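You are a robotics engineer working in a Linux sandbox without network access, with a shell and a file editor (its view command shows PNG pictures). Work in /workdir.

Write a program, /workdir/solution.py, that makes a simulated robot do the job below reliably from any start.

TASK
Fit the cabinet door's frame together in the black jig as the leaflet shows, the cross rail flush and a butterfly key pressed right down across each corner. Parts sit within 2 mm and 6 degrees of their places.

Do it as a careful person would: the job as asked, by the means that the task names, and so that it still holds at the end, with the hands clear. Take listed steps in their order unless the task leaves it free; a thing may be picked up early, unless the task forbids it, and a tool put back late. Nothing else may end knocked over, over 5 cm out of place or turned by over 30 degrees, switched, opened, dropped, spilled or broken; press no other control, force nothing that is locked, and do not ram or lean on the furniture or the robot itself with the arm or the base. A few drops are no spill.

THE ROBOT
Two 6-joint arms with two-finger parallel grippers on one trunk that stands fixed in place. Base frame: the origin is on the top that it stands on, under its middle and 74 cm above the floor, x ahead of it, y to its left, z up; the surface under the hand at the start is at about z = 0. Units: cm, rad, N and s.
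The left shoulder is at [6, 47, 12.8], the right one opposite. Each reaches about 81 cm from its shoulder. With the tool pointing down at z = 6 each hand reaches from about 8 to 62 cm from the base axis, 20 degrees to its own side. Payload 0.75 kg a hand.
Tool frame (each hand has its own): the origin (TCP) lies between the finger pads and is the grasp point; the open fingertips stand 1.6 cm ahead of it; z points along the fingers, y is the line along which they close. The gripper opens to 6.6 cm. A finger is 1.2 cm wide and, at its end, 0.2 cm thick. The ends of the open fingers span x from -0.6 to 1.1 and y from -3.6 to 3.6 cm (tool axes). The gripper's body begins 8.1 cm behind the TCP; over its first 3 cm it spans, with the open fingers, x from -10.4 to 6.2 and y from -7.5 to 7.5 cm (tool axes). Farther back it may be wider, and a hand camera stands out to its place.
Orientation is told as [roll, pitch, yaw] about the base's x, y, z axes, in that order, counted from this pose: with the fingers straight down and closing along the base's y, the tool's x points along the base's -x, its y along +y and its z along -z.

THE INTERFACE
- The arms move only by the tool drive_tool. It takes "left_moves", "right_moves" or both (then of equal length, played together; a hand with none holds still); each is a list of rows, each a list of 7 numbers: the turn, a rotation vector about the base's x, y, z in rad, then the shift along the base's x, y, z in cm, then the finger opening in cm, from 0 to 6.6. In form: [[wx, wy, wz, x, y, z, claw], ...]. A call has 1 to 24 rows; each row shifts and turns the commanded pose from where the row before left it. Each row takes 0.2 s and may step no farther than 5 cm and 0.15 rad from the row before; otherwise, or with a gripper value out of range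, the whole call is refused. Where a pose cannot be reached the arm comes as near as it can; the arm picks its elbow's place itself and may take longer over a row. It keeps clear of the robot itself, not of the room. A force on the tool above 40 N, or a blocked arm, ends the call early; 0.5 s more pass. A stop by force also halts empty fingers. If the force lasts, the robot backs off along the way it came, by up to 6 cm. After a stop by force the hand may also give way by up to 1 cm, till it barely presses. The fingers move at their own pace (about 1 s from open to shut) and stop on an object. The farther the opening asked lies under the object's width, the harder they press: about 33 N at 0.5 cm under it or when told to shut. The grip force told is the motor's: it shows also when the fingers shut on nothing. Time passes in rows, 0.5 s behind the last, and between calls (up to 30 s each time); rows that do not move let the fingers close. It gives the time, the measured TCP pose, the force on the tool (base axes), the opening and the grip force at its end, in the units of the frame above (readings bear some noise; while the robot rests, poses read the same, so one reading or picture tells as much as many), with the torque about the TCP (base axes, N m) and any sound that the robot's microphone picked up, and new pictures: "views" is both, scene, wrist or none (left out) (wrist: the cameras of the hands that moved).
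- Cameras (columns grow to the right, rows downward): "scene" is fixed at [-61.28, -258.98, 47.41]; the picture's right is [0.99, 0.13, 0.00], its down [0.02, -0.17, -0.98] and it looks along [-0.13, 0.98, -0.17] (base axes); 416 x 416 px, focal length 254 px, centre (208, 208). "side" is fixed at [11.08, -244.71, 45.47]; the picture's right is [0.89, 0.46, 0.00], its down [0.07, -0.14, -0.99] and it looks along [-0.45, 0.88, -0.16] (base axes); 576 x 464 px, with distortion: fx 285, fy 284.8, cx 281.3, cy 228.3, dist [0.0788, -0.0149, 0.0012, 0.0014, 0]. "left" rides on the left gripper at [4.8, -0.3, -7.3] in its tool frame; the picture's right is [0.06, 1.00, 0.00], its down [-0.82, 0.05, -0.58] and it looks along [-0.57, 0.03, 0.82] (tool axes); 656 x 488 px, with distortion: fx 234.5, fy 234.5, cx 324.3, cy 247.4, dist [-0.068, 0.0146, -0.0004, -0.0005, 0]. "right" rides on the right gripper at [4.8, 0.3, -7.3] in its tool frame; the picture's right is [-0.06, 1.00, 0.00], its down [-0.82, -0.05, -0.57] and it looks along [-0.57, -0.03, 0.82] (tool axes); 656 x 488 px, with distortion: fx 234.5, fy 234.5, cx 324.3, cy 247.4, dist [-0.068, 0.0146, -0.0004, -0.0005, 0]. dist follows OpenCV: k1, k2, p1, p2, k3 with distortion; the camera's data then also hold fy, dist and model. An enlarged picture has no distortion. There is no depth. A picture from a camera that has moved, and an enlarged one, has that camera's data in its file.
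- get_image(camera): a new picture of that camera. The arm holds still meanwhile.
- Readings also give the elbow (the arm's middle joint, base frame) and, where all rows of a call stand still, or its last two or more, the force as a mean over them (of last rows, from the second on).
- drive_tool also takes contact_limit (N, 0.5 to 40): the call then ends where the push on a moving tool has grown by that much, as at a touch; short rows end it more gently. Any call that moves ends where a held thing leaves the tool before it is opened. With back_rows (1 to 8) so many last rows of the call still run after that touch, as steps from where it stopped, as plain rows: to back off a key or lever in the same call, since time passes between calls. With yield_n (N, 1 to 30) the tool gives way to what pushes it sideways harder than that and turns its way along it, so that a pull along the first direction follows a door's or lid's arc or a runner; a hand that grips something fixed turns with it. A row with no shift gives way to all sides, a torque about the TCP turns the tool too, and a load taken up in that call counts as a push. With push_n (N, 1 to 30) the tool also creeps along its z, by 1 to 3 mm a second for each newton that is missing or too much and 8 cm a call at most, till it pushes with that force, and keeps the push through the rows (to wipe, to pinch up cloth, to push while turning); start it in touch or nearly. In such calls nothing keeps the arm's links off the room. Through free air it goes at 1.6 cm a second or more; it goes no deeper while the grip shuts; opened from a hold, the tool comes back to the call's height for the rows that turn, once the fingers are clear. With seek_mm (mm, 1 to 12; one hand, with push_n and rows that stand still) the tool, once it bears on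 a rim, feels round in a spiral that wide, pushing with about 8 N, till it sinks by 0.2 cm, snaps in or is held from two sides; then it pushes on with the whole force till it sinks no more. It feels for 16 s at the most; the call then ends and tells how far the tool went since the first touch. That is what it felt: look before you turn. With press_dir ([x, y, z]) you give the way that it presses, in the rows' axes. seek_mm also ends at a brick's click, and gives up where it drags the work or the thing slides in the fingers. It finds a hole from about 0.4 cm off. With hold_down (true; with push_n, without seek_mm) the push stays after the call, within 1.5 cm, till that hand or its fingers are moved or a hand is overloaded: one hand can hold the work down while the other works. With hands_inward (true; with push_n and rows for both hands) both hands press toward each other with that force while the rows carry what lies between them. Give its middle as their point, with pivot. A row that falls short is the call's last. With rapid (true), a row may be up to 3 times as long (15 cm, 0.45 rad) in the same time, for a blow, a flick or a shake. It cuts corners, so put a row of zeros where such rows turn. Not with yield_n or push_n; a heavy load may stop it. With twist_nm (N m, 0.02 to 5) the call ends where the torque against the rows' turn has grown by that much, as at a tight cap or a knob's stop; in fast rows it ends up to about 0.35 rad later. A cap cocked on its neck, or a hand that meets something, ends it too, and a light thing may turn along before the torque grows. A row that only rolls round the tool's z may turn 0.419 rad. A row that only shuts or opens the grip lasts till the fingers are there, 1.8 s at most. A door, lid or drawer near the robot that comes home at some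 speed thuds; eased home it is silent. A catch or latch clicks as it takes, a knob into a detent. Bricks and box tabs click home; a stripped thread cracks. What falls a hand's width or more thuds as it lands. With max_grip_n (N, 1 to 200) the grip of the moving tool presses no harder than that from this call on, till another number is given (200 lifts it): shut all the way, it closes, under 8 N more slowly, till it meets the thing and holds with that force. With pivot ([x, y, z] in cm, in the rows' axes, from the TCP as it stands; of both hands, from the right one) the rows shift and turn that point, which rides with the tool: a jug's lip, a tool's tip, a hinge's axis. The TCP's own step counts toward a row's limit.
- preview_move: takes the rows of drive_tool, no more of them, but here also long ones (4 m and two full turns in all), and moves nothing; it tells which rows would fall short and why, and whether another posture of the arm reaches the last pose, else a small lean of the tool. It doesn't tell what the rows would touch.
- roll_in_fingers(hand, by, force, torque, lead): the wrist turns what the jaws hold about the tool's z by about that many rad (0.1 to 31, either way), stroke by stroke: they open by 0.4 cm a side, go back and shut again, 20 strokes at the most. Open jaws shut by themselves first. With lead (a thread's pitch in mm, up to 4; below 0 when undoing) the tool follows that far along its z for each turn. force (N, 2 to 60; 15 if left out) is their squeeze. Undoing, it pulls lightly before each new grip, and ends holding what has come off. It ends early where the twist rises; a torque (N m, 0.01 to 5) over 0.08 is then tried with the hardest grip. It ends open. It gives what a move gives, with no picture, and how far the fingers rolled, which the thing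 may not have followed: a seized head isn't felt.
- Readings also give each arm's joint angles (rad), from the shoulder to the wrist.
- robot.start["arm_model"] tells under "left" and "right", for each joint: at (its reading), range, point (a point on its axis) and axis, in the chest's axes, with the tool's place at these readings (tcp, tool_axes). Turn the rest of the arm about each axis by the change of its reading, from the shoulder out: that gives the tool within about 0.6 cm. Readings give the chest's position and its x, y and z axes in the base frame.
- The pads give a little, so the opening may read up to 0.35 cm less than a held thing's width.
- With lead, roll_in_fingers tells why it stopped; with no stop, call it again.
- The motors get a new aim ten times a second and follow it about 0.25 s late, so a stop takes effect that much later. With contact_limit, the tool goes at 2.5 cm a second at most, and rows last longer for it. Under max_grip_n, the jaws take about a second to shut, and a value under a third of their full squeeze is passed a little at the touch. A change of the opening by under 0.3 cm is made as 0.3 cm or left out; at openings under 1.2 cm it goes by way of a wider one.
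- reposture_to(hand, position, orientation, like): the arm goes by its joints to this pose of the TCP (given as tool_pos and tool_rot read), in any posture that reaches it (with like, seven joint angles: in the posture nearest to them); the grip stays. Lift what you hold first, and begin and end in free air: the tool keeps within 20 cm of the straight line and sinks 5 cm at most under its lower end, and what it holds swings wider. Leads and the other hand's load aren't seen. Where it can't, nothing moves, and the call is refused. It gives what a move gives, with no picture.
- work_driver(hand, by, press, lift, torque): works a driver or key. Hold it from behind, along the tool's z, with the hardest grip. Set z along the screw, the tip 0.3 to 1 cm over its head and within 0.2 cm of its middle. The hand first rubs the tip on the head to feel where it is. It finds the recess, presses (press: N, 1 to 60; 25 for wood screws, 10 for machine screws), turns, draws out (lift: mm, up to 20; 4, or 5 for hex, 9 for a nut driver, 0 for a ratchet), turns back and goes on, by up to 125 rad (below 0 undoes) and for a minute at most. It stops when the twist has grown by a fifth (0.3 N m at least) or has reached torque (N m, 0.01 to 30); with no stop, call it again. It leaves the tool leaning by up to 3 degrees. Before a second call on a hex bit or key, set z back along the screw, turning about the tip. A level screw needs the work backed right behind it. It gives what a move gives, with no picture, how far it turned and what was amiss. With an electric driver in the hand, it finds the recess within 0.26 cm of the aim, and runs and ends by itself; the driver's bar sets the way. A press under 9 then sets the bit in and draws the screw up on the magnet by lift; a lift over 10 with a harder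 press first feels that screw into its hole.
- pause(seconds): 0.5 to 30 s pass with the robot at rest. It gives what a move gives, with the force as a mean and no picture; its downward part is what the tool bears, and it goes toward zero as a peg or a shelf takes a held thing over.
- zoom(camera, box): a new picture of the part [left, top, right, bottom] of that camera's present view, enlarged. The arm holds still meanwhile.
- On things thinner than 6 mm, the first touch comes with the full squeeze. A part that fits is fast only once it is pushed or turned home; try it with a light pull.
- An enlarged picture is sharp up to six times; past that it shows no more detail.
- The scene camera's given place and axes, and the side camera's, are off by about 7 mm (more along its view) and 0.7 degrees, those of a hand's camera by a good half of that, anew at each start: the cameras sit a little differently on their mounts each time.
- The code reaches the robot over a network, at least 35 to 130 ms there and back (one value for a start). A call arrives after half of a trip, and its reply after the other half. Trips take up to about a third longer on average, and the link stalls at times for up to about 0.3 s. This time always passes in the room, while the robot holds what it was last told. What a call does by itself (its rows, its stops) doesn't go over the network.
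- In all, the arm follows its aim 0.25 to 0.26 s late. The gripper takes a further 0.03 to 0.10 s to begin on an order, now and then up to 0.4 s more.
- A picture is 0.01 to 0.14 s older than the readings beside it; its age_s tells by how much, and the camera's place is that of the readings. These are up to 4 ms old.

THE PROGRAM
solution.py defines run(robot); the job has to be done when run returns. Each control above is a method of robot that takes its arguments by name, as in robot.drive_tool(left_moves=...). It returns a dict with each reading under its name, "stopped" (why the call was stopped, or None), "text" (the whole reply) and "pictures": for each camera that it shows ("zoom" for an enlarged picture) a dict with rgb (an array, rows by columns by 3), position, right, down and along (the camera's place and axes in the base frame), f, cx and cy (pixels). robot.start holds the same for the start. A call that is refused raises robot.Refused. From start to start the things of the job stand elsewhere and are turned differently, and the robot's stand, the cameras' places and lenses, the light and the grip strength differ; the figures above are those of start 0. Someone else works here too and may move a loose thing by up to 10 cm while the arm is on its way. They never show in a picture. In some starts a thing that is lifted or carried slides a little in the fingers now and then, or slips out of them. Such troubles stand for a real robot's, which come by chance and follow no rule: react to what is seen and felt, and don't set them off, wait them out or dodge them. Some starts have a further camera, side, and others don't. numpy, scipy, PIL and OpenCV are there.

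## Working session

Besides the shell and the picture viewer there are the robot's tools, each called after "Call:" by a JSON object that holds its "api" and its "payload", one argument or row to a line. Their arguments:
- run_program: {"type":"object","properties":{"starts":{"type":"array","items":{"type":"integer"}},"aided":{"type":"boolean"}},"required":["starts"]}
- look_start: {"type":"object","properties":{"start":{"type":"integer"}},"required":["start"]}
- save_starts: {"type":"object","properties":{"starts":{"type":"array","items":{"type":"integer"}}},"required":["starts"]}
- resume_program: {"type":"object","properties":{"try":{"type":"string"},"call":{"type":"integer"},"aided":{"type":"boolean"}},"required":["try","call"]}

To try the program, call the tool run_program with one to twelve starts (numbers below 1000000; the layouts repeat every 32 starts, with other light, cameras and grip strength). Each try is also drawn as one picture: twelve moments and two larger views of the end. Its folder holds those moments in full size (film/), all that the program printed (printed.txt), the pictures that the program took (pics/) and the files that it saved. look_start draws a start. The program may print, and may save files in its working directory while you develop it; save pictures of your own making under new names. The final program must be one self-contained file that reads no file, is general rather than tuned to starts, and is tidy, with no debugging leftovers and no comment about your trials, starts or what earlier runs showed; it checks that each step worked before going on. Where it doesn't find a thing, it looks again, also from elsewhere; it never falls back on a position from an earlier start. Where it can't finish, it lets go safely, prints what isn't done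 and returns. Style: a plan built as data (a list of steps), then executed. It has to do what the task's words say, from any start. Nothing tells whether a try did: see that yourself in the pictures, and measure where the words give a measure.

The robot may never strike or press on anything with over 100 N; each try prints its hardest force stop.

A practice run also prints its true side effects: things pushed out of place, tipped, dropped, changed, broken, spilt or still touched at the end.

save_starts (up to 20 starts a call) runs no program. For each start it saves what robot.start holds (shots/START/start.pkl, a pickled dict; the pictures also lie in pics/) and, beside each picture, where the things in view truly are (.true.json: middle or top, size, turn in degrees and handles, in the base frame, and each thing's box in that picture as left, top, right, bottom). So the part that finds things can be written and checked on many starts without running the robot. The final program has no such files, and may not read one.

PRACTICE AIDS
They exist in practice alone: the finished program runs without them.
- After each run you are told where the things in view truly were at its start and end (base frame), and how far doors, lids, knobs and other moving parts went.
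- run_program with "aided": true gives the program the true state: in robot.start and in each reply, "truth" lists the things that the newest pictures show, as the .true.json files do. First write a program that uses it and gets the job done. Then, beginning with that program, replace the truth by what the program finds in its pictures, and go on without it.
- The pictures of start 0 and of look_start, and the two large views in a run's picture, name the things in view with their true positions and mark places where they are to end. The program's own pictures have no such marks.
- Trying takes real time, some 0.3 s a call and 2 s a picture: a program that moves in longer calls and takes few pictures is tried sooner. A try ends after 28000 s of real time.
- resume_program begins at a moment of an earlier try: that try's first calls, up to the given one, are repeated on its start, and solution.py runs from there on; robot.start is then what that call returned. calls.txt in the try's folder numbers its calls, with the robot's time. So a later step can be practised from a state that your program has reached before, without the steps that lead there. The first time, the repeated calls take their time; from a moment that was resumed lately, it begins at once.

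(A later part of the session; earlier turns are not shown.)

```bash
cd /workdir; cat src/d_job.py
```

```text
# ------------------------------------------------------------------------------------- the bench

# The room that the robot keeps its arms out of, in the base frame: around its post and shoulders.
ROBOT_BLOCKS = [block(box((-13, 4), (-8, 8), (0, 100)))] + [
    upright(circle(radius) + (6, y), 0, height)
    for y in (47, -47) for radius, height in ((12.2, 9), (10.8, 24))]
LEANS = np.arange(-5, 6) * 0.15
OPEN_HAND = hand_points(OPEN)
JIG_FLOOR = box([0], (0, 5, -5), [0])  # spots where a part can change hands
BACK = pose((0, 0, -7))  # a hand's retreat from a part that the other one holds
HOVER = 4.2  # of the lowest point of hand or load, while the camera measures


@dataclass(eq=False)
class Slot:
    name: str
    kind: Kind
    frame: np.ndarray
    sits_in: tuple = ()  # the slots whose parts hold it, if the jig doesn't

    @property
    def places(self):
        return [self.frame @ level(0, 0, 0, turn) for turn in self.kind.turns]

    def has(self, part, proud=0.0):
        """Whether a part is in this place, as far as a camera can tell, or that much above it."""
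        errors = part.points - apply(np.array(self.places), part.kind.shape.points)
        errors[..., 2] -= np.clip(errors[..., 2], -0.2, proud)
        worst = np.maximum(norm(errors[..., :2], axis=2), abs(errors[..., 2])).max(1)
        return part.kind is self.kind and worst.min() < 0.32


@dataclass
class Move:
    cost: float
    part: Part
    arm: Arm
    grip: Grip
    grasp: np.ndarray  # the tool's pose in the part's frame
    goal: np.ndarray


def hovering(frame):
    return raised(frame, max(HOVER - frame[2, 3], 0))


def grasps_of(kind, grip):
    """Poses of the tool in a part's frame."""
    spot, flip, lean = np.array(box(kind.grip_spots, (0, np.pi), LEANS)).T
    tips = pose(np.c_[spot, 0 * spot, kind.grip_height + 0.55 * abs(np.sin(lean))],
                np.outer(grip.yaw + flip, UP))
    return tips @ pose(turn=np.outer(lean, (0, 1, 0))) @ DOWN @ pose(-TIP)


def meetings(giver, give, taker, take):
    """Poses of a part, in front of the robot, at which two arms reach their grasps on it with the
    hands in a V; those that leave the joints the most play come first."""
    across, up = unit(give[:3, 2] - take[:3, 2]), -unit(give[:3, 2] + take[:3, 2])
    vee = pose((give + take)[:3, 3] / 2, rotvec(np.c_[np.cross(across, up), across, up]))
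    x, z, roll, pitch, yaw = np.array(box((28, 36), (22, 30), *[(0, 0.4, -0.4)] * 3)).T
    places = pose(np.c_[x, 0 * x, z], np.c_[roll, pitch, yaw])
    frames = giver.origin @ places @ level(0, 0, 0, np.pi * (giver.side == "left")) @ inv(vee)
    play = np.min([arm.solve(frames @ grasp @ back)[1] for back in (np.eye(4), BACK)
                   for arm, grasp in ((giver, give), (taker, take))], axis=0)
    return frames[np.argsort(-play)[:np.sum(play > AMPLE_PLAY)]]


class Bench:
    """The arms, and what is known of the things on the table."""

    def __init__(self, robot):
        self.arms = [Arm(robot, side) for side in ("left", "right")]
        self.working = list(self.arms)  # those that aren't parked; the last has any load
        self.fixed, self.loose, self.fitted = [], [], {}
        self.handled, self.surveys = None, 0

    def part_blocks(self, but=None):
        parts = [part for part in (*self.loose, *self.fitted.values()) if part is not but]
        return [planes for part in parts for planes in part.blocks]

    def obstacles(self, arm, but=None):
        return [*placed_blocks(ROBOT_BLOCKS, arm.origin), *self.fixed, *self.part_blocks(but)]

    # Getting about

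    def travel(self, arm, goal, load=None):
        """Take a hand to a pose, with the other arm out of the way. load is in the tool's frame."""
        for other in [other for other in self.working if other is not arm]:
            self.park(other)
        self.working = [arm]
        self.go(arm, goal, load)

    def go(self, arm, goal, load=None):
        """Go directly, or else by way of the arm's resting pose."""
        points = np.vstack([OPEN_HAND, *([load.points[::6]] if load else [])])
        other = self.arms[arm is self.arms[0]]
        obstacles = self.obstacles(arm) + placed_blocks(hand_blocks(other.width), other.tool())
        for stops in ([arm.tool(), goal], [arm.tool(), arm.rest, goal]):
            paths = [arm.route(start, end, points, obstacles, 4 if load else 9)
                     for start, end in zip(stops, stops[1:])]
            if all(path is not None for path in paths):
                return arm.follow(np.vstack(paths))
        raise NoWay(f"the {arm.side} arm finds no way")

    def park(self, arm):
        self.go(arm, arm.rest)
        self.working = [other for other in self.working if other is not arm]

    def look_at(self, arm, target, distance, turn=(0, 0, 0), slant=0):
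        goals = arm.viewpoints(np.array(target, float), distance, turn, slant)
        gaps = gap_to(self.obstacles(arm), apply(goals, OPEN_HAND)).min(1)
        for goal in goals[gaps > 1.5][:5]:
            with contextlib.suppress(NoWay):
                self.travel(arm, goal)
                return arm.look()
        raise NoWay(f"the {arm.side} arm finds no place to look from")

    # Getting to know the table

    def find_jig(self):
        arm = self.arms[0]
        for y in (0, -22, 22):
            target = np.array([32, y, 2.3])
            for _ in range(3):
                score, jig = spot_jig(self.look_at(arm, target, 30), target)
                if score < 0.42:
                    break
                if norm(jig[:2, 3] - target[:2]) < 10:
                    for each in self.arms:
                        each.base = inv(jig)
                    self.fixed = FURNITURE
                    return
                target[:2] = jig[:2, 3]
        raise Trouble("the jig is not to be seen")

    def calibrate(self, arm):
        for distance, turn in ((29, (0, 0, 0)), (22, (-0.25, 0, 0.7)), (24, (0, 0, 1.5)),
                               (16, (0, 0, 0)), (22, (0.25, 0, -0.7)), (24, (0, 0, -1.5))):
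            view = self.look_at(arm, (-1, 0, 1), distance, turn)
            guess = np.eye(4) if arm.sightings else spot_jig(view, JIG.height * UP)[1]
            seen = fit(JIG, guess, [view], (3, 3, 3, 0.1, 0.1, 0.1),
                       (2.5, 1.8, 1.2, 0.8, 0.5, 0.3, 0.2, 0.1))
            if seen.score > 0.5:
                arm.learn(view, seen)
        if len(arm.sightings) < 4:
            raise Trouble(f"the {arm.side} hand's camera does not make out the jig")

    def pair_of_views(self, arm, target, distance, yaw):
        """A steep view and a slanting one. Where they show the jig, it recalibrates the arm."""
        views = []
        for slant in (0, 0.8):
            views.append(self.look_at(arm, target, distance, (0, 0, yaw), slant))
            seen = fit(JIG, np.eye(4), views[-1:], (0.3, 0.3, 0.3, 0.01, 0.01, 0.01),
                       (0.8, 0.5, 0.3, 0.2, 0.1), self.part_blocks())
            if seen.score > 0.6 and seen.count > 100:
                arm.learn(views[-1], seen)
        return views

    def survey(self):
        """Find the loose parts, each time from other angles."""
        views, yaw = [], (0, 0.6, -0.6)[self.surveys % 3]
        self.surveys += 1
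        for arm in self.arms:
            if len(arm.sightings) < 4:
                self.calibrate(arm)
            for x, y in ((49, 8), (29, 8), (10, 12), (10, 28), (29, 33), (49, 33), (49, 60), (29, 60),
                         (10, 66)):
                target = apply(arm.origin, (x, y * np.sign(arm.pivots[1, 1]), 0))[0]
                turn = (0, 0.3, 0) if x < 15 else (0, 0, yaw)
                with contextlib.suppress(NoWay):
                    views.append(self.look_at(arm, target, 31, turn))
        corners = apply(self.arms[0].origin, box((-4, 70), (-78, 60), [0]))
        top = TopView(views, corners.min(0), corners.max(0))
        self.fixed = [*FURNITURE, *top.tall_things()]
        upset = [part for part in self.loose if tilt_of(part.frame) > 0.7 and part is not self.handled]
        self.loose = []
        self.note(top.flat_parts([OVER_JIG, *self.fixed]))
        for part in filter(None, (*upset, self.handled)):
            self.search(part.kind, part.frame[:3, 3], yaw)
        for kind in KINDS:
            if sum(part.kind is kind for part in self.loose) < self.wanted(kind):
                self.search(kind, np.zeros(3), yaw + 0.3)

    def search(self, kind, spot, yaw):
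        """Look closely around a spot, for parts that lie tilted or on top of something."""
        arm = min(self.arms, key=lambda arm: norm(arm.shoulder - spot))
        known = [*self.fitted.values(), *(part for part in self.loose if part.kind is not kind)]
        with contextlib.suppress(NoWay):
            views = self.pair_of_views(arm, (spot[0] - 2, spot[1], 1), 24, yaw)
            found = [*TopView(views[:1], spot - 24, spot + 24).fallen_parts(kind, views, known),
                     *(part for slot in SLOTS if slot.kind is kind and slot not in self.fitted
                       for part in self.entered(kind, slot.frame, views))]
            self.note([*known, *sorted(found, key=lambda part: -part.seen.evidence)])

    def entered(self, kind, place, views):
        """The part, if any, that the views show in a place or part of the way in."""
        screens = [*JIG.blocks, *(planes for part in self.fitted.values() for planes in part.blocks)]
        seen = max((fit(kind.shape, raised(place, height), views, (0.2, 0.2, 0.3, 0.1, 0.1, 0.03),
                        (0.4, 0.3, 0.2, 0.1), screens) for height in (0, 0.5, 1)),
                   key=lambda seen: seen.score)
        off = untwist(inv(place) @ seen.frame)
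        there = seen.score > 0.62 and seen.count > 40 and norm(off[:2]) < 0.45 and off[2] > -0.35
        return [Part(kind, seen.frame, seen)] * bool(there)

    def note(self, found):
        """Take in parts, in place of any that they overlap, and keep the surest of each kind."""
        parts = distinct([*self.fitted.values(), *found, *self.loose])
        parts = sorted((part for part in parts if part not in self.fitted.values()),
                       key=lambda part: -part.seen.score)
        self.loose = [part for kind in KINDS
                      for part in [part for part in parts if part.kind is kind][:self.wanted(kind)]]

    def wanted(self, kind):
        return kind.count - sum(slot.kind is kind for slot in self.fitted)

    # Choosing

    def grasp_costs(self, arm, grasps, frame, opening, but=None):
        """What speaks against each grasp of a part that lies at frame; infinite if it can't be."""
        tools = raised(frame @ grasps, np.array([[0], [HOVER - frame[2, 3]]]))
        play, things = arm.solve(tools)[1].min(0), [*self.fixed, *self.part_blocks(but)]
        gap = gap_to(flattened(things, 5), apply(tools, hand_points(opening))).min((0, 2))
        room = gap_to(placed_blocks(ROBOT_BLOCKS, arm.origin), apply(tools, OPEN_HAND)).min((0, 2))
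        costs = (4 * tilt_of(tools[0] @ DOWN) ** 2 + 0.1 * abs((grasps @ pose(TIP))[:, 0, 3])
                 + 10 * np.maximum(0.22 - play, 0) + 3 * np.maximum(0.7 - gap, 0)
                 + 8 * np.maximum(0.3 - room, 0))
        for mishap in arm.mishaps:
            distance = norm(step_between(tools[0], mishap) / (4, 4, 8, 0.3, 0.3, 0.3), axis=1)
            costs += 2 * np.exp(-distance)
        return np.where((play > AMPLE_PLAY) & (gap > 0.2) & (room > -1), costs, np.inf)

    def costs_at(self, kind, frame, but=None):
        """The costs of grasps by arm, grip and grasp."""
        return np.array([[self.grasp_costs(arm, grasps_of(kind, grip), frame, grip.span + 1.2, but)
                          + grip.cost for grip in kind.grips] for arm in self.arms])

    def choose(self, slot):
        """The next move towards filling a slot: into it, or else to a spot within better reach.
        A part that lies on something else goes first."""
        kind = slot.kind
        parts = [part for part in self.loose if part.kind is kind]
        parts = [part for part in parts if part.frame[2, 3] > TABLE_Z + 0.4] or parts
        if not parts:
            raise Trouble(f"no {kind.name} is to be seen")
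        taking = np.array([self.costs_at(kind, part.frame, part) for part in parts])
        goals = slot.places
        nearest = min(parts, key=lambda part: norm((part.frame - slot.frame)[:3, 3]))
        laying = [self.costs_at(kind, raised(goal, kind.home[0] - 0.1), nearest) for goal in goals]
        for costs in laying:
            costs[:, 1:] = np.inf
        fitting, shoulders = np.min(laying, axis=0), [arm.shoulder for arm in self.arms]
        for frame in itertools.islice(self.free_spots(kind, shoulders, JIG_FLOOR), 150):
            if (taking + np.min(laying, axis=0)).min() <= taking.min() + fitting.min() + 1.5:
                break
            costs = self.costs_at(kind, frame)
            goals.append(frame)
            laying.append(costs + 1 + (costs + fitting).min())
        costs = np.array([taking + costs for costs in laying])
        for index in np.argsort(costs, axis=None)[:min(np.isfinite(costs).sum(), 30)]:
            goal, part, arm, grip, grasp = np.unravel_index(index, costs.shape)
            move = Move(costs.flat[index], parts[part], self.arms[arm], kind.grips[grip],
                        grasps_of(kind, kind.grips[grip])[grasp], goals[goal])
            if self.has_route(move):
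                return move
        raise Trouble(f"no hand can take the {kind.name} to its place")

    def has_route(self, move):
        points = np.vstack([OPEN_HAND, Part(move.part.kind, inv(move.grasp)).points[::6]])
        ends = [hovering(frame) @ move.grasp for frame in (move.part.frame, move.goal)]
        return move.arm.route(*ends, points, self.obstacles(move.arm, move.part), 4) is not None

    def choose_handover(self, part):
        """How to pass on a rolled part: the giver's move, the taker, and its upright grasp."""
        kind, pairs = part.kind, []
        grip = Grip(0, THICKNESS if part.roll % 2 else kind.grips[0].span, LOOSELY)
        gives = tumbled((-part.roll * np.pi / 2, 0, 0)) @ grasps_of(kind, grip)
        takes = grasps_of(kind, kind.grips[0])
        splay = np.arccos(np.clip(gives[:, :3, 2] @ takes[:, :3, 2].T, -1, 1))
        for giver, taker in itertools.permutations(self.arms):
            spots = itertools.islice(self.free_spots(kind, [taker.shoulder, np.zeros(3)]), 24)
            laying = np.min([self.grasp_costs(taker, takes, spot, OPEN) for spot in spots], axis=0)
            taking = self.grasp_costs(giver, gives, part.frame, grip.span + 1.2, part)
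            costs = taking[:, None] + laying + 4 * abs(splay - np.pi / 2)
            pairs += [(costs[i, j], giver, taker, gives[i], takes[j])
                      for i, j in np.argwhere(np.isfinite(costs) & (splay < 2.5))]
        hand, fingers = hand_blocks(grip.span + 2), hand_points(kind.grips[0].span)
        pairs = (pair for pair in sorted(pairs, key=lambda pair: pair[0])
                 if gap_to(hand, apply(inv(pair[3]) @ pair[4], [*fingers, *OPEN_HAND])).min() > 1.2)
        for cost, giver, taker, give, take in itertools.islice(pairs, 200):
            for meeting in meetings(giver, give, taker, take)[:3]:
                move = Move(cost, part, giver, grip, give, meeting)
                if self.has_route(move):
                    return move, taker, take
        raise Trouble(f"the hands cannot turn the {kind.name} over")

    def free_spots(self, kind, near, also=()):
        """Poses in which a part can lie clear, on the table or at the spots also, in the order of
        their distance from the farthest of the points near."""
        arm = self.arms[0]
        obstacles = flattened(self.obstacles(arm), 20)
        table = apply(arm.origin, box(np.arange(15, 51, 5), np.arange(-55, 56, 5), [0]))
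        spots = [*((x, y, TABLE_Z) for x, y, _ in table if abs(y) < 42), *also]
        for spot in sorted(spots, key=lambda spot: norm(np.subtract(spot, near), axis=1).max()):
            for yaw in np.arange(4 * (3 - len(kind.turns))) * np.pi / 4:
                frame = level(*spot, yaw)
                if gap_to(obstacles, Part(kind, raised(frame, 0.1)).points).min() > 1:
                    yield frame


KEY_X, KEY_Y = DOOR_X / 2 - KEY_INSET, DOOR_Y / 2 - KEY_INSET
FAR_RAIL = Slot("far rail", RAIL, level(7.5, 0, 0, np.pi / 2))
NEAR_RAIL = Slot("near rail", RAIL, level(-7.5, 0, 0, -np.pi / 2))
LEFT_SIDE = Slot("left side", SIDE, level(0, 11, 0, np.pi))
RIGHT_SIDE = Slot("right side", SIDE, level(0, -11, 0, 0))
SLOTS = [
    FAR_RAIL, NEAR_RAIL, LEFT_SIDE, RIGHT_SIDE,
    Slot("cross rail", CROSS, level(0, 0, 0, 0), (FAR_RAIL, NEAR_RAIL)),
    Slot("far left key", KEY, level(KEY_X, KEY_Y, POCKET_FLOOR, -np.pi / 4), (FAR_RAIL, LEFT_SIDE)),
    Slot("near left key", KEY, level(-KEY_X, KEY_Y, POCKET_FLOOR, np.pi / 4), (NEAR_RAIL, LEFT_SIDE)),
    Slot("far right key", KEY, level(KEY_X, -KEY_Y, POCKET_FLOOR, np.pi / 4), (FAR_RAIL, RIGHT_SIDE)),
    Slot("near right key", KEY, level(-KEY_X, -KEY_Y, POCKET_FLOOR, -np.pi / 4), (NEAR_RAIL, RIGHT_SIDE)),
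]
```

```bash
cd /workdir; cat src/e_fitting.py src/f_plan.py src/debug.py
```

```text
# -------------------------------------------------------------------------------------- fitting

class Joiner(Bench):
    """Takes the parts to their places."""

    def __init__(self, robot):
        super().__init__(robot)
        self.load, self.grip = None, None  # the part that is held, in the tool's frame, and how
        self.stuck = set()

    # Picking up

    def locate(self, arm, part):
        views, screens = [arm.look()], [*JIG.blocks, *self.part_blocks(part)]
        seen, *shifted = (
            fit(part.kind.shape, part.frame @ pose((shift, 0, 0)), views, (1, 1, 0.3, 0.02, 0.02, 0.1),
                (1.2, 0.8, 0.5, 0.3, 0.2, 0.1), screens) for shift in (0, 2.2, -2.2, 4.4, -4.4))
        if seen.score < max(0.55, *((other.score - 0.15) * (other.count > 40) for other in shifted)):
            raise Trouble(f"the {part.kind.name} is no longer where it was")
        part.frame = seen.frame

    def holds(self, arm, grip=None):
        return arm.opening == 0 and abs(arm.width - (grip or self.grip).span + 0.1) < 0.3

    def take(self, move):
        arm, part, kind = move.arm, move.part, move.part.kind
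        held, clear = inv(move.grasp), kind.shape.height + 0.5 - kind.grip_height
        arm.opening, self.handled = move.grip.span + 1.4, None
        self.travel(arm, raised(part.frame, clear + 3) @ inv(held))
        self.locate(arm, part)
        arm.close_in(raised(part.frame, clear), held)
        arm.lower(raised(part.frame, clear), held, 0.3, 3)
        self.locate(arm, part)
        arm.lower(raised(part.frame, clear), held, 0.3, 3)
        arm.lower(part.frame, held, 0.15, 3)
        self.handled, self.grip = part, move.grip
        arm.grip(0)
        if not self.holds(arm):
            arm.grip(move.grip.span + 1.4)
            raise Trouble(f"the fingers have missed the {kind.name}")
        self.loose.remove(part)
        self.load = Part(kind, held)
        arm.lift(max(HOVER - part.frame[2, 3], 3))
        self.measure_load(arm)

    # Measuring

    def measure_load(self, arm, also=()):
        """Find how the load sits in the fingers. Gives the views, which show the points also."""
        kind, views = self.load.kind, [arm.look()]
        if not self.holds(arm):
            raise Trouble(f"the {kind.name} has slipped out")
        start, margin = views[0].tool @ self.load.frame, 0.25
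        if kind is KEY:
            around = apply(start, box((-2, 2), (-1.4, 1.4), (-0.8, 2.2)))
            views.append(arm.zoom(views[0], np.vstack([around, *also])))
            margin = -0.1  # its ends, right at the pads, tell how far off it is
        kept = fit(kind.shape, start, views[-1:], self.grip.slack, (0.12, 0.1, 0.07), margin=margin)
        kept.score += 0.04
        slid = [fit(kind.shape, raised(start, -way), views[-1:], self.grip.slack,
                    (0.5, 0.3, 0.2, 0.1, 0.07), margin=margin) for way in (0, 0.5, -0.7)]
        seen = max(kept, *slid, key=lambda seen: seen.score)
        if seen.score < 0.5:
            raise Trouble(f"the {kind.name} has shifted in the fingers")
        self.load.frame = inv(views[0].tool) @ seen.frame
        return views

    def gauge(self, arm, slot, goal):
        """Measure the load and its place from one pose of the camera. Gives that place."""
        views = self.measure_load(arm, apply(goal, box((-2.5, 2.5), (-2.5, 2.5), [1.2])))
        own = Part(self.load.kind, views[0].tool @ self.load.frame).blocks
        jig = fit(JIG, np.eye(4), views[:1], (0.12, 0.12, 0.12, 0.004, 0.004, 0.004),
                  (0.5, 0.3, 0.2, 0.1), own + self.part_blocks()).frame
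        if not slot.sits_in:
            return jig @ goal
        ends = apply(goal, np.outer((1, -1), (slot.kind.shape.points[:, 0].max(), 0, 0)))
        for holder in slot.sits_in:
            part = self.fitted[holder]
            seen = fit(part.kind.shape, jig @ part.frame, views, (0.1, 0.1, 0.05, 0.003, 0.003, 0.005),
                       (0.3, 0.2, 0.15, 0.08), own + JIG.blocks + self.part_blocks(part))
            end = norm(apply(inv(holder.frame), ends)[:, :2] * (1, 0.5), axis=1).argmin()
            ends[end] = apply(seen.frame @ inv(holder.frame), ends[end])[0]
        along = ends[0] - ends[1]
        return level(*ends.mean(0), np.arctan2(along[1], along[0]))

    # Putting down

    def settle(self, arm, place, approach, guided, home):
        """Lower the load to its place, wiggling it where it catches. Tells whether it has come to
        bear within home of it."""
        kind, held = self.load.kind, self.load.frame
        lever = 0.7 * kind.shape.points[:, 0].max()
        stations = [place @ pose((0, y, z)) for y, z in approach]
        arm.close_in(stations[0], held)
        for station in stations:
            arm.lower(station, held, 0.08 if station is stations[-1] else 0.15, lever)
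        arm.pushed, wiggles, stalls = min(arm.pushed, 0.2), 0, 0
        for _ in range(40):
            miss = arm.miss(place, held)
            low = -miss[2] < np.interp(wiggles, (2, 8), home)
            if low and (arm.pushed > 0.3 or arm.push > 4):
                return True
            free = place[:2, :2][:, -miss[2] > guided]  # the directions that are left to the arm
            for step in (miss, arm.trim):
                step[:2], step[5] = free @ free.T @ step[:2], step[5] * free.any()
            if low or arm.push < 3.5:
                arm.creep(miss, max(0.25, 2 * arm.give))
            elif stalls < 12:
                way = yaw_of(place) + kind.tight_way + 1.2 * (wiggles - wiggles // 3)
                wiggle = np.array([np.cos(way), np.sin(way), 0, 0, 0, 0])
                if wiggles % 3 == 2:
                    wiggle = np.array([0, 0, 0, 0, 0, 1 / max(lever, 4)])
                arm.creep(miss, 1.2 * arm.give * (arm.push < 10), min(0.25 + 0.04 * stalls, 0.6) * wiggle)
                wiggles += 1
                stalls += arm.miss(place, held)[2] < miss[2] + 0.15
            else:
                break
        return False

    def carry_to(self, arm, goal):
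        self.travel(arm, hovering(goal) @ inv(self.load.frame), self.load)

    def let_go(self, arm):
        """Open the fingers and draw them up."""
        arm.relax()
        self.handled.frame = arm.tool() @ self.load.frame
        arm.grip(self.grip.span + 1.2)
        self.load = None
        arm.lift(3.5)

    def set_down(self, arm, goal):
        self.carry_to(arm, goal)
        self.measure_load(arm)
        self.settle(arm, goal, ((0, 0.8),), (0.15, 0.15), (0.3, 0.6))
        self.let_go(arm)
        part = self.handled
        part.frame = level(*part.frame[:2, 3], goal[2, 3], yaw_of(part.frame))
        self.loose.append(part)

    def seat(self, arm, slot, goal):
        kind = slot.kind
        for _ in range(4):
            self.carry_to(arm, goal)
            place = self.gauge(arm, slot, goal)
            if self.settle(arm, place, kind.approach, kind.guided, kind.home):
                self.let_go(arm)
                return place
            arm.lift(2.5)
        raise Trouble(f"the {slot.name} does not go in")

    def press(self, arm, part, place, grasp):
        """Press a part right down with the fingertips, towards its higher end. While it catches
        on a rim, they drag it to and fro."""
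        kind, lie = part.kind, inv(place) @ part.frame
        slope = np.clip(lie[0, 0] * lie[2, 0] / 0.05, -1, 1)
        place = place @ pose((1.5 * max(kind.grip_spots) * slope, 0, 0))
        tool, opening = place @ grasp, kind.grips[0].span / 2 + 0.1
        tips = apply(tool, np.vstack([finger_corners(opening, side)[:4] for side in (1, -1)]))
        contact = np.average(tips, axis=0, weights=np.exp((tips[:, 2].min() - tips[:, 2]) / 0.03))
        tool[:3, 3] += place[:3, 3] + UP * kind.shape.height - contact
        held, over = inv(tool) @ place, raised(place, kind.proud + 0.2)
        arm.grip(opening)
        arm.close_in(over, held)
        arm.lower(over, held, 0.2, 1)
        ways = list(yaw_of(place) + np.pi / 2 + np.arange(8) * np.pi / 3)
        for _ in range(22):
            miss = arm.miss(place, held)
            if arm.push > 6 and -miss[2] > 0.45 and ways:
                way = ways.pop(0)
                wiggle = 0.5 * np.array([np.cos(way), np.sin(way), 0, 0, 0, 0])
                arm.creep(0 * miss, arm.give * (arm.push < 10), wiggle)
            elif arm.push < 18:
                arm.creep(miss * (arm.push < 6), np.clip(5 * arm.give, 0.3, 0.7))
        arm.lift(3)

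    # Turning over

    def turn_over(self, part):
        """Pass a part that lies on a wrong face to the other hand, which lays it down upright."""
        move, taker, grasp = self.choose_handover(part)
        giver, grip = move.arm, part.kind.grips[0]
        self.take(move)
        self.carry_to(giver, move.goal)
        self.measure_load(giver)
        part.frame, taker.opening = giver.tool() @ self.load.frame, OPEN
        self.loose.append(part)
        self.go(taker, part.frame @ grasp @ BACK)
        self.working = [taker, giver]
        try:
            for short in (3.5, 0):
                self.locate(taker, part)
                taker.slide(part.frame @ grasp @ pose((0, 0, -short)))
            taker.grip(0)
            if not self.holds(taker, grip):
                raise Trouble(f"the {taker.side} hand has missed the {part.kind.name}")
            self.working.reverse()
            self.load.frame, self.grip = inv(taker.tool()) @ part.frame, grip
        finally:
            empty = self.working[0]
            empty.grip(min(empty.width + 2, OPEN))
            empty.slide(empty.tool() @ BACK)
            self.park(empty)
            self.loose.remove(part)
        self.measure_load(taker)
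        self.put_away(taker)
        self.search(part.kind, part.frame[:3, 3], 0)

    # Checking

    def inspect(self, arm, slots):
        """Measure the fitted parts anew, those of slots at least. Strike out any not in place."""
        arm.opening, confirmed = OPEN, set()
        for yaw in (0, 0.7, -0.7):
            middle = np.mean([slot.frame[:3, 3] for slot in slots], axis=0)
            views = self.pair_of_views(arm, middle / 2 + (-3, 0, 1), 21, yaw)
            shown = [slot for slot, part in self.fitted.items() if all(
                view.shows(part.points).mean() > 0.5 for view in views)]
            confirmed |= {slot for slot in shown if self.confirm(slot, views)}
            slots = [slot for slot in self.fitted if slot in (*slots, *shown) and slot not in confirmed]
            if not slots:
                return
        for slot in slots:
            self.handled = self.fitted.pop(slot)
        raise Trouble(f"the {slots[-1].name} is not in its place")

    def confirm(self, slot, views):
        part, shape = self.fitted[slot], slot.kind.shape
        spread, screens = (0.2, 0.2, 0.4, 0.04, 0.04, 0.02), [*JIG.blocks, *self.part_blocks(part)]
        near, far = (fit(shape, part.frame, views, spread, radii, screens)
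                     for radii in ((0.3, 0.2, 0.1), (1.2, 0.8, 0.5, 0.3, 0.2, 0.1)))
        seen = far if far.score > near.score + 0.05 else near
        upturned = fit(shape, raised(part.frame @ tumbled((0, np.pi, 0)), THICKNESS / 2), views,
                       spread, (0.5, 0.3, 0.2, 0.1), screens)
        if upturned.evidence > seen.evidence and upturned.frame[2, 3] > slot.frame[2, 3] + 2.5:
            return False
        if seen.score < 0.6 or not slot.has(Part(slot.kind, seen.frame)):
            return False
        part.frame = level(*seen.frame[:2, 3], slot.frame[2, 3], yaw_of(seen.frame))
        return True

    # Steps

    def install(self, slot):
        for part in [part for part in self.loose if part.roll and part.kind is not KEY]:
            self.turn_over(part)
        for part in self.loose:
            if slot.has(part, 0 if slot in self.stuck else slot.kind.proud):
                return self.finish(slot, part)
        self.stuck.discard(slot)
        for _ in range(3):
            move = self.choose(slot)
            self.take(move)
            if slot.has(Part(slot.kind, move.goal)):
                place = self.seat(move.arm, slot, move.goal)
                if slot.kind.proud:
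                    entered = self.entered(slot.kind, place, [move.arm.look()])
                    if not entered:
                        raise Trouble(f"the {slot.name} has not stayed in")
                    self.press(move.arm, entered[0], place, move.grasp)
                self.fitted[slot] = Part(slot.kind, move.goal)
                return self.inspect(move.arm, [slot])
            self.set_down(move.arm, move.goal)
        raise Trouble(f"the {slot.kind.name} stays out of reach")

    def finish(self, slot, part):
        """Go on with a part that is found to have entered its place. Should that not take it
        home, it counts as stuck and is taken out the next time."""
        self.stuck.add(slot)
        self.loose.remove(part)
        self.fitted[slot] = Part(part.kind, slot.frame)
        grasps, over = grasps_of(part.kind, part.kind.grips[0]), raised(slot.frame, THICKNESS)
        costs = np.array([self.grasp_costs(arm, grasps, over, 2) for arm in self.arms])
        hand, grasp = np.unravel_index(costs.argmin(), costs.shape)
        arm = self.arms[hand]
        if part.kind.proud:
            self.travel(arm, hovering(slot.frame) @ grasps[grasp])
            self.press(arm, part, slot.frame, grasps[grasp])
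        self.inspect(arm, [slot])

    def check_all(self):
        self.inspect(self.working[0], list(self.fitted))

    def free_hands(self):
        """Lay down what is held, open the fingers and raise them."""
        for arm in self.working:
            arm.mishaps.append(arm.tool())
            arm.take_command()
            if self.load and arm is self.working[-1]:
                self.handled.frame = arm.tool() @ self.load.frame
                entered = any(slot.has(self.handled, slot.kind.proud) for slot in SLOTS)
                if self.holds(arm) and not entered:
                    with contextlib.suppress(Trouble):
                        self.put_away(arm)
                self.load = None
            arm.grip(max(arm.opening, min(arm.width + 1.2, OPEN)))
            arm.lift(np.clip(10 - arm.tool()[2, 3], 0, 6))
            arm.opening = OPEN

    def put_away(self, arm):
        """Lay the load on a free spot of the table, or failing that on whatever is under it."""
        part, grasps = self.handled, inv(self.load.frame)[None]
        arm.lift(2)
        for frame in self.free_spots(part.kind, [part.frame[:3, 3], arm.shoulder]):
            if self.grasp_costs(arm, grasps, frame, self.grip.span + 1.2)[0] < 4:
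                with contextlib.suppress(NoWay):
                    self.carry_to(arm, frame)
                    break
        for _ in range(60):
            if arm.push < 6:
                arm.creep(np.zeros(6), 0.4)
        self.let_go(arm)

    def clear_hands(self):
        for arm in self.working:
            self.park(arm)


# ----------------------------------------------------------------------------------------- plan

@dataclass(eq=False)
class Step:
    name: str
    action: object  # a method of Joiner
    slot: Slot = None


FREE_HANDS = Step("free the hands", Joiner.free_hands)
SURVEY = Step("look over the table", Joiner.survey)
CLEAR_HANDS = Step("take the hands clear", Joiner.clear_hands)
PLAN = [
    FREE_HANDS,
    Step("find the jig", Joiner.find_jig),
    SURVEY,
    *(Step(f"fit the {slot.name}", Joiner.install, slot) for slot in SLOTS),
    Step("check the whole frame", Joiner.check_all),
    CLEAR_HANDS,
]
MOST_SETBACKS = 6  # in any one step


def run(robot):
    """Work through the plan. After a setback, free the hands, look again and carry on."""
    joiner, done, setbacks = Joiner(robot), set(), dict.fromkeys(PLAN, 0)

    def to_do():
        return [step for step in PLAN if step not in done and step.slot not in joiner.fitted]

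    while to_do() and setbacks[to_do()[0]] < MOST_SETBACKS:
        step = to_do()[0]
        try:
            if step.slot:
                step.action(joiner, step.slot)
            else:
                step.action(joiner)
                done.add(step)
        except (Trouble, robot.Refused) as trouble:
            print(f"Setback in '{step.name}': {trouble}")
            setbacks[step] += 1
            done -= {FREE_HANDS, SURVEY}
    if not to_do():
        print("The frame is fitted together.")
        return
    print("Not done:", "; ".join(step.name for step in to_do() if step not in (FREE_HANDS, SURVEY)))
    for step in (FREE_HANDS, CLEAR_HANDS):
        with contextlib.suppress(Trouble, robot.Refused):
            step.action(joiner)


# ======================================================================== development only
import pickle as _pickle, time as _time, traceback as _tb
np.set_printoptions(precision=3, suppress=True, linewidth=200)
class Recorder:
    def __init__(s, robot):
        s.r = robot; s.start = robot.start; s.Refused = robot.Refused; s.log = []; s.n = 0; s.truth = {}
    def __getattr__(s, name):
        def call(**kw):
            r = getattr(s.r, name)(**kw); s.n += 1
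            q = {k: v for k, v in r.items() if k != 'pictures'}
            q['pictures'] = {c: {k: v for k, v in p.items() if k != 'rgb'} for c, p in (r.get('pictures') or {}).items()}
            s.log.append((name, kw, q))
            if r.get('stopped'): _long('  [%d] STOPPED' % s.n, r['stopped'])
            elif 'out of reach' in r.get('text', '') or 'short' in r.get('text', ''): print('  [%d] TEXT' % s.n, [l for l in r['text'].split('\n') if 'reach' in l or 'short' in l])
            return r
        return call
NOTES = []
_view_init = View.__init__
def _vi(self, arm, picture):
    _view_init(self, arm, picture); self.n = getattr(arm.robot, 'n', 0); self.cam = 'zoom' if 'dist' not in picture else arm.side
    self.meta = {k: v for k, v in picture.items() if k != 'rgb'}
View.__init__ = _vi
def _freeze(v): return dict(n=v.n, cam=v.cam, side=v.arm.side, joints=v.joints, width=v.width, tool=v.tool, camera=v.camera, meta=v.meta)
_fit = fit
def fit(shape, start, views, spread, radii, screens=(), margin=0.25):
    f = _fit(shape, start, views, spread, radii, screens, margin)
    if spread[3] != 0.2: NOTES.append(('fit', shape_name(shape), start, [_freeze(v) for v in views], spread, radii, list(screens), f.frame, f.score, f.count))
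    return f
def shape_name(s):
    for k, v in globals().items():
        if v is s and k.isupper(): return k
        if hasattr(v, 'shape') and getattr(v, 'shape') is s and k.isupper(): return k
_run = run
def run(robot):
    rec = Recorder(robot); t = _time.time(); REC[:] = [rec]
    try: _run(rec)
    except Exception: _tb.print_exc(file=__import__('sys').stdout)
    finally:
        print('calls', rec.n, 'real %.0f s, cpu %.0f s' % (_time.time() - t, _time.process_time()))
        _pickle.dump(dict(start={k: v for k, v in rec.start.items() if k != 'pictures'}, log=rec.log, notes=NOTES, first=rec.n - len(rec.log)), open('log.pkl', 'wb'))
def checkpoint(label, state):
    import io
    class P(_pickle.Pickler):
        def persistent_id(s, o):
            if type(o) is Recorder: return 'robot'
            if isinstance(o, type) and globals().get(o.__name__) is o and o.__module__ == __name__: return ('class', o.__name__)
            for i, k in enumerate(KINDS):
                if o is k: return ('kind', i)
            for i, k in enumerate(SLOTS):
                if o is k: return ('slot', i)
    f = io.BytesIO(); P(f, 1).dump(state); n = REC[0].n
    open('state_%d.pkl' % n, 'wb').write(f.getvalue()); print('== checkpoint', label, 'call', n)
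def restore(robot, run, n):
    import glob
    class U(_pickle.Unpickler):
        def persistent_load(s, p): return robot if p == 'robot' else globals()[p[1]] if p[0] == 'class' else (KINDS if p[0] == 'kind' else SLOTS)[p[1]]
    robot.n = n
    return U(open(glob.glob('/workdir/runs/%s*/state_%d.pkl' % (run, n))[0], 'rb')).load()
REC = []
def true_parts(robot, arm):
    """Truth of the last pictures, in the base frame."""
    for _, _, r in robot.log[::-1]:
        t = r.get('truth')
        if t: return t['things'] if isinstance(t, dict) else t
def _wrap(cls, name, before=None, after=None):
    f = getattr(cls, name)
    def g(self, *a, **k):
        x = before(self, *a, **k) if before else None
        r = f(self, *a, **k)
        if after: after(self, r, x, *a, **k)
        return r
    g.__name__ = name; setattr(cls, name, g)
def _n(): return REC[0].n if REC else 0
def _f(v, d=2): return ' '.join('%.*f' % (d, x) for x in v)
LONG = []
def _long(*a): LONG.append(' '.join(map(str, a))); open('long.txt', 'a').write(LONG[-1] + '\n')
def _short(*a): print(*a); _long(*a)
def _lastfits(k): return ' '.join('%s%.2f/%d' % (n[1][0], n[8], n[9]) for n in NOTES[k:])
_checkpoint = checkpoint
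def checkpoint(label, state):
    import io, contextlib
    with contextlib.redirect_stdout(io.StringIO()): _checkpoint(label, state)
    _long('== checkpoint', label, _n())
if REC is not None:
    _wrap(Bench, 'survey', None, lambda s, r, x: (_short('[%d] survey' % _n(), ''.join(p.kind.name[0] for p in s.loose), 'tall', len(s.fixed) - len(FURNITURE), 'cal', [len(a.sightings) for a in s.arms])))
    _wrap(Joiner, 'install', lambda s, slot: checkpoint(slot.name, s))
    _wrap(Bench, 'choose', None, lambda s, m, x, slot: _long('[%d]' % _n(), slot.name, m.arm.side, 'span %.1f cost %.1f lean %.2f spot %.1f' % (m.grip.span, m.cost, tilt_of(m.grasp @ DOWN), (m.grasp @ pose(TIP))[0, 3]), 'RELAY ' + _f(m.goal[:3, 3], 0) if not slot.has(Part(slot.kind, m.goal)) else ''))
    _wrap(Joiner, 'locate', lambda s, a, p: (len(NOTES), p.frame), lambda s, r, x, a, p: _long('  [%d] locate' % _n(), _lastfits(x[0]).split()[0], _f(step_between(x[1], p.frame)[[0, 1, 2, 5]])))
    _wrap(Joiner, 'measure_load', lambda s, *a: (len(NOTES), s.load.frame), lambda s, r, x, a, *k: _long('  [%d] load' % _n(), 'w', a.width, _lastfits(x[0]), _f(untwist(inv(x[1]) @ s.load.frame), 3)))
    _wrap(Joiner, 'gauge', lambda s, *a: len(NOTES), lambda s, r, x, a, slot, goal: (_long('  [%d] gauge' % _n(), _lastfits(x + 4), _f(untwist(inv(goal) @ r), 3)), checkpoint('gauge', (s, a, slot, goal, r))))
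    TRACE = []
    def _creep(s, r, x, miss, sink, wiggle=None): TRACE.append((s.tool(), s.push, wiggle is not None))
    _wrap(Arm, 'creep', None, _creep)
    def _settled(s, r, x, arm, place, *a):
        kind, held = s.load.kind, s.load.frame
        at = [untwist(inv(place) @ t @ held) for t, _, _ in TRACE]
        _long('  [%d] settle' % _n(), r, 'n', len(TRACE), 'wig', sum(t[2] for t in TRACE), ' '.join('%.1f,%.1f,%.1f%s(%.0f)' % (*u[:3] * 10, '*' * t[2], t[1]) for u, t in list(zip(at, TRACE))[-8:]), _f(at[-1][3:] * 1000, 0), 'F', _f(REC[0].log[-1][2][arm.side + '_contact_force'], 0))
        print('%s%d/%d%s' % (kind.name[0], len(TRACE), sum(t[2] for t in TRACE), '' if r else '!'), end=' ')
    _wrap(Joiner, 'settle', lambda *a, **k: TRACE.clear(), _settled)
    def _conf(s, r, x, slot, views):
        if len(NOTES) == x: return _long('  [%d] confirm' % _n(), slot.name, 'unseen')
        n = NOTES[-2] if NOTES[-2][8] > NOTES[-3][8] + .05 else NOTES[-3]
        e = min((untwist(inv(slot.frame @ level(0, 0, 0, t)) @ n[7]) for t in slot.kind.turns), key=lambda e: abs(e[5]))
        if not r or slot is list(s.fitted)[-1] or len(s.fitted) == 9: _long('  [%d] confirm' % _n(), slot.name, r, _lastfits(x), _f(e[:3]), _f(e[3:], 3))
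        if not r: print('?' + slot.kind.name[0], end=' ')
    _wrap(Joiner, 'confirm', lambda *a: len(NOTES), _conf)
    _wrap(Bench, 'entered', lambda *a: len(NOTES), lambda s, r, x, kind, place, views: _long('  [%d] entered' % _n(), kind.name, _lastfits(x), _f(untwist(inv(place) @ max(NOTES[x:], key=lambda n: n[8])[7])), bool(r)))
    _wrap(Joiner, 'turn_over', lambda s, p: (checkpoint('turn', (s, p)), _short('[%d] TURN' % _n(), p.kind.name, p.roll)))
    _wrap(Bench, 'choose_handover', None, lambda s, r, x, p: _long('  handover', r[0].arm.side, 'cost %.1f' % r[0].cost, *('| lean %.2f spot %.1f' % (np.arcsin(g[0, 2]), (g @ pose(TIP))[0, 3]) for g in (r[0].grasp, r[2])), _f(r[0].goal[:3, 3], 0)))
    _wrap(Joiner, 'free_hands', lambda s: _n() and checkpoint('setback', s))
    _wrap(Bench, 'search', lambda s, *a: (checkpoint('search', (s, *a)), _time.process_time())[1], lambda s, r, x, kind, spot, yaw: _long('  [%d] search' % _n(), kind.name, _f(spot, 0), 'cpu %.0f' % (_time.process_time() - x), ' | '.join(_f(untwist(p.frame)[:3], 1) + ' t%.2f' % tilt_of(p.frame) for p in s.loose if p.kind is kind)))
    def print(*a, **k):
        import builtins
        if str(a[0]).startswith('Setback'): a = ('[%d] ' % _n() + a[0][:110],); _long(*a)
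        builtins.print(*a, **k)
    for _st in PLAN: _st.action = getattr(Joiner, _st.action.__name__)
```

```bash
cd /workdir; cat tmp/z7.py; cat tmp/c5.py; grep -v checkpoint runs/056_start31/long.txt | head -80; cat tmp/main.py
```

```text
"""z7.py RUN call shape: enlarged crop of fits"""
import sys; sys.path[:0]=['tmp']
from lg import *; import solution as S, cv2
L=load(sys.argv[1]); ims=[]
for call in sys.argv[3:]:
    n=max((n for n in L['notes'] if n[1]==sys.argv[2] and n[3][0]['n']==int(call)),key=lambda n:n[8])
    v=thaw(S,L,n[3][0]); sh=getattr(S,n[1]).shape
    p,a,f,s,px=v.match(sh,n[7],n[6],0.25,n[5][-1]); U=v.project(S.apply(n[7],p)); lo=np.maximum(U.min(0)-15,0).astype(int); hi=(U.max(0)+15).astype(int)
    k=700/max(hi-lo); im=cv2.resize(v.rgb[lo[1]:hi[1],lo[0]:hi[0]],None,fx=k,fy=k,interpolation=cv2.INTER_CUBIC); ims.append(im.copy())
    for u,ff,ss,pp in zip(U,f,s,px):
        col=(255,0,0) if ss<=.05 else (0,255,0) if abs(ff)<1.3*np.hypot(.5*pp,.2*n[5][-1]) else (255,255,0)
        cv2.circle(im,tuple(((u-lo+.5)*k).astype(int)),2,col,-1)
    ims.append(im); print(n[8],np.percentile(s,[10,25,50,75]))
mont(ims,len(ims),'tmp/a.png')
import sys,glob,time; sys.path[:0]=['tmp']
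from lg import *; import solution as S, cv2, itertools
class R: pass
run,call=sys.argv[1].split(':'); call=int(call); L=load(run)
st=sorted(int(f.split('_')[-1][:-4]) for f in glob.glob(L['dir']+'/state_*.pkl')); n0=max(s for s in st if s<call-1)
j,kind,spot,yaw=S.restore(R(),run,n0)
N=[n for n in L['notes'] if n[1]=='JIG' and n0<n[3][0]['n']<=call]
vs=[thaw(S,L,n[3][0]) for n in N[:2]]
known=[*j.fitted.values(),*(p for p in j.loose if p.kind is not kind)]
log=[]
def fit(*a,**k):
    f=S._fit(*a,**k); log.append((a[4][-1],f)); return f
S.fit=fit; top=S.TopView(vs[:1],spot-24,spot+24)
print([(round(float(s),2),f[:2,3].round().tolist()) for s,f in itertools.islice(top.spots_of(kind,0.2,1.06),8)])
P=list(top.fallen_parts(kind,vs,known))
for r in (0.5,0.2):
    for _,f in sorted([x for x in log if x[0]==r],key=lambda x:-x[1].evidence)[:4]: print(r,f.frame[:3,3].round(1),f.frame[2,:3].round(2),'%.2f'%f.score,f.count)
f=max((x[1] for x in log if x[0]==0.2),key=lambda f:f.evidence); ims=[]
for v in vs:
    p,a,fo,s,px=v.match(kind.shape,f.frame,(),0.25,0.2); U=v.project(S.apply(f.frame,p)); lo=np.maximum(U.min(0)-15,0).astype(int); hi=(U.max(0)+15).astype(int)
    k=550/max(hi-lo); im=cv2.resize(v.rgb[lo[1]:hi[1],lo[0]:hi[0]],None,fx=k,fy=k,interpolation=cv2.INTER_CUBIC); ims.append(im.copy())
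    for u,ff,ss,pp in zip(U,fo,s,px):
        col=(255,0,0) if ss<=.05 else (0,255,0) if abs(ff)<1.3*np.hypot(.5*pp,.04) else (255,255,0)
        cv2.circle(im,tuple(((u-lo+.5)*k).astype(int)),2,col,-1)
    ims.append(im)
mont(ims,4,'tmp/a.png')
topple cost 4.9445200267001255
  [340] locate K0.97/70 -0.28 0.34 0.16 -0.02
  [346] locate K1.00/70 0.02 0.01 -0.07 -0.00
  [354] load w 2.88 K0.92/85 K0.85/82 K0.82/84 K0.82/82 0.024 -0.014 -0.194 0.022 0.001 0.007
  [358] load w 2.88 K1.00/82 K1.00/83 K1.00/81 K0.63/70 0.014 -0.008 0.026 -0.009 0.000 -0.001
toppled at [ -8.727 -30.838  -0.66 ]
  [420] entered butterfly key K0.00/0 K0.00/0 K0.00/0 0.00 0.00 0.00 0.00 0.00 0.00 False
  [420] entered butterfly key K0.00/0 K0.00/0 K0.00/0 0.00 0.00 0.00 0.00 0.00 0.00 False
  [420] entered butterfly key K0.44/164 K0.30/190 K0.23/217 0.13 -0.01 -0.22 -0.03 -0.02 0.00 False
  [420] entered butterfly key K0.00/0 K0.00/0 K0.00/0 0.00 0.00 0.00 0.00 0.00 0.00 False
  [420] search butterfly key -9 -31 -1 cpu 22 -1.4 -34.5 -1.6 t0.03 | 9.9 -35.9 -1.5 t0.00 | -8.6 -31.0 -0.8 t1.61 | -16.1 -35.2 -1.5 t0.00
[420] survey bbbb tall 2 cal [14, 10]
[[ -0.002   0.034   0.999  -8.613]
 [  1.      0.002   0.002 -31.033]
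 [ -0.002   0.999  -0.034  -0.759]] 0.923469387755102
[420] far right key right span 3.0 cost 7.4 lean 0.75 spot 0.0 RELAY -17 -11 -2
  [423] locate K0.98/122 -0.18 0.02 0.08 0.00
  [429] locate K0.98/122 -0.01 -0.01 0.02 0.00
  [437] load w 2.88 K0.96/73 K0.96/76 K0.43/122 K0.59/70 0.006 0.027 0.083 -0.007 0.001 -0.008
  [441] load w 2.88 K0.91/82 K0.87/86 K0.88/83 K0.92/86 -0.003 0.033 -0.037 0.029 0.001 -0.002
  [453] settle True n 10 wig 0 0.9,0.5,12.4(1) 0.6,-1.0,9.7(1) 0.5,-0.8,8.3(1) -0.5,-0.8,7.1(0) -0.4,0.3,5.6(-1) -0.3,1.3,4.5(0) 0.3,0.2,2.0(0) 0.5,-0.1,1.3(0) 0 -7 0 F -1 0 2
[456] far right key right span 3.0 cost 0.0 lean 0.00 spot 0.0 
  [458] locate K0.98/95 -0.12 0.07 -0.09 -0.01
  [465] locate K1.00/122 0.02 0.03 -0.01 0.01
  [472] load w 2.88 K0.95/122 K0.95/122 K0.92/122 K0.97/122 0.014 0.106 -0.142 0.002 -0.003 -0.002
  [475] load w 2.88 K0.98/122 K0.96/122 K0.93/122 K0.98/122 0.009 -0.003 0.012 0.001 -0.004 -0.001
  [475] gauge J0.97/115 R0.94/110 S0.74/108 -0.038 0.008 0.027 0.000 0.000 -0.003
  [486] settle True n 9 wig 0 -2.0,1.0,14.4(-1) -0.6,-0.6,13.5(0) -0.5,-0.6,13.3(0) 0.3,-0.4,12.7(1) -0.2,0.1,10.3(-0) 0.4,0.3,9.2(2) 0.5,0.2,8.1(2) 0.4,-0.0,6.4(1) -0 -4 3 F 2 2 3
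  [490] entered butterfly key K0.95/92 K0.98/93 K0.96/94 -0.07 -0.17 0.44 -0.04 0.04 0.01 True
  [508] confirm far right key True K0.86/173 K0.83/173 K0.74/182 -0.01 0.05 -0.07 0.020 0.012 -0.007
topple cost 4.943666825404197
  [511] locate K0.97/70 0.01 -0.04 -0.04 -0.01
  [516] locate K0.87/70 -0.03 0.04 -0.14 0.00
  [525] load w 1.31 K0.88/67 K0.88/67 K0.82/67 K0.90/67 0.055 0.027 0.035 0.010 -0.049 -0.011
  [529] load w 1.31 K0.84/67 K0.74/66 K0.75/67 K0.64/67 -0.053 -0.033 0.085 -0.005 0.008 0.002
toppled at [-12.189 -31.344  -0.   ]
  [589] entered butterfly key K0.62/81 K0.17/103 K0.08/115 0.06 -0.03 -0.32 -0.03 0.02 0.00 False
  [589] entered butterfly key K0.57/86 K0.38/66 K0.14/110 -0.11 0.09 -0.16 0.05 0.14 -0.01 False
  [589] entered butterfly key K0.30/168 K0.20/180 K0.17/211 0.09 0.04 -0.16 -0.09 0.02 -0.00 False
  [589] search butterfly key -12 -31 -0 cpu 20 -1.4 -34.5 -1.6 t0.02 | -16.1 -35.3 -1.6 t0.02
  [595] entered butterfly key K0.56/156 K0.37/164 K0.54/197 -0.02 -0.18 -0.25 -0.01 -0.07 -0.00 False
  [595] entered butterfly key K0.48/155 K0.39/162 K0.40/169 -0.11 0.02 0.14 -0.03 0.10 -0.01 False
  [595] entered butterfly key K0.29/171 K0.20/206 K0.15/199 -0.24 0.18 0.13 -0.02 -0.07 -0.02 False
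  [595] search butterfly key 0 0 0 cpu 20 -1.4 -34.5 -1.6 t0.02 | -16.1 -35.3 -1.6 t0.02
[595] survey bb tall 2 cal [16, 14]
[[ -0.714  -0.7     0.016 -16.096]
 [  0.7    -0.714   0.01  -35.276]
 [  0.004   0.018   1.     -1.592]] 0.9234449760765551
[595] near right key right span 3.0 cost 0.8 lean 0.30 spot 0.0 
trouble the butterfly key is no longer where it was
  [648] entered butterfly key K0.54/166 K0.44/192 K0.54/252 -0.06 -0.09 1.23 -0.07 -0.11 -0.02 False
  [648] entered butterfly key K0.61/147 K0.30/165 K0.30/183 -0.02 0.08 -0.56 -0.03 -0.00 0.01 False
  [648] entered butterfly key K0.33/171 K0.26/202 K0.25/224 -0.11 0.14 0.16 -0.01 -0.11 -0.01 False
  [648] search butterfly key 0 0 0 cpu 21 -1.5 -34.5 -1.5 t0.00 | -16.0 -35.3 -1.5 t0.00
[648] survey bb tall 2 cal [18, 14]
[[ -0.705  -0.709   0.002 -16.027]
 [  0.709  -0.705   0.001 -35.256]
 [  0.001   0.002   1.     -1.523]] 0.9064748201438849
[648] near right key right span 3.0 cost 1.9 lean 0.30 spot 0.0 
  [652] locate K0.70/70 -0.06 0.01 -0.08 0.00
  [658] locate K0.93/70 0.11 0.08 -0.13 0.02
  [669] load w 2.88 K0.96/70 K0.96/70 K0.96/70 K0.94/70 -0.010 -0.125 -0.029 -0.029 -0.001 0.004
  [673] load w 2.88 K0.93/70 K0.93/70 K0.94/70 K0.86/70 -0.005 0.029 -0.022 0.024 -0.001 0.002
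  [673] gauge J0.88/75 R0.97/205 S0.92/155 -0.037 -0.063 0.057 0.000 0.000 -0.024
  [685] settle True n 10 wig 0 1.1,-0.3,14.0(0) -0.2,1.5,14.5(0) -1.0,-0.5,13.7(-1) -0.8,0.1,14.0(-1) -0.2,1.0,10.8(-0) 0.2,1.1,9.2(0) 0.2,1.2,7.5(1) 0.1,1.3,6.9(4) 4 6 -2 F -3 -3 7
  [689] entered butterfly key K0.99/70 K0.91/70 K0.47/70 -0.01 0.07 -0.01 0.04 0.00 0.00 True
  [707] confirm near right key True K0.82/154 K0.80/154 K0.48/163 -0.03 -0.09 0.08 0.011 0.012 0.007
def topple(j, turn, g):
    grip = KEY.grips[g]; G = grasps_of(KEY, grip); best = (np.inf,)
    spots = []
    for f in itertools.islice(j.free_spots(KEY, [np.array([-8, -30, 0])]), 16):
        f = f @ tumbled(turn); spots.append(raised(f, TABLE_Z - Part(KEY, f).points[:, 2].min()))
    for arm in j.arms:
        lay = np.array([j.grasp_costs(arm, G, f, grip.span + 1.2) for f in spots])
        for p in j.loose:
            c = lay + j.grasp_costs(arm, G, p.frame, grip.span + 1.2, p)
            a, b = np.unravel_index(c.argmin(), c.shape)
            if c[a, b] < best[0]: best = (c[a, b], p, arm, grip, G[b], spots[a])
    m = Move(*best); _short('topple cost', m.cost); j.take(m); j.carry_to(m.arm, m.goal); j.measure_load(m.arm)
    m.arm.close_in(raised(m.goal, .8), j.load.frame)
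    for _ in range(25):
        miss = m.arm.miss(m.goal, j.load.frame)
        if m.arm.push < 3 and m.arm.pushed < .3: m.arm.creep(miss, .3)
    j.let_go(m.arm); _short('toppled at', m.goal[:3, 3])
    for q in [q for q in j.loose]: pass
    return m.goal[:3, 3]
def run(robot):
    j = restore(robot, '051_start31', 336)
    for a in j.arms: a.robot = robot
    for slot, turn, g in ((SLOTS[7], (np.pi / 2, 0, 0), 0), (SLOTS[8], (0, np.pi / 2, 0), 1)):
        at = topple(j, turn, g)
        for k in range(3):
            try:
                j.free_hands(); j.survey()
                j.loose.sort(key=lambda p: norm(p.frame[:3, 3] - at)); _short(j.loose[0].frame[:3], j.loose[0].seen.score)
                rest = j.loose[1:]; del j.loose[1:]; j.fixed = j.fixed + [b for p in rest for b in p.blocks]
                try: j.install(slot)
                finally: j.loose += rest; j.fixed = j.fixed[:-len(rest)]
                break
            except Trouble as e: _short('trouble', e)
    j.clear_hands()
```

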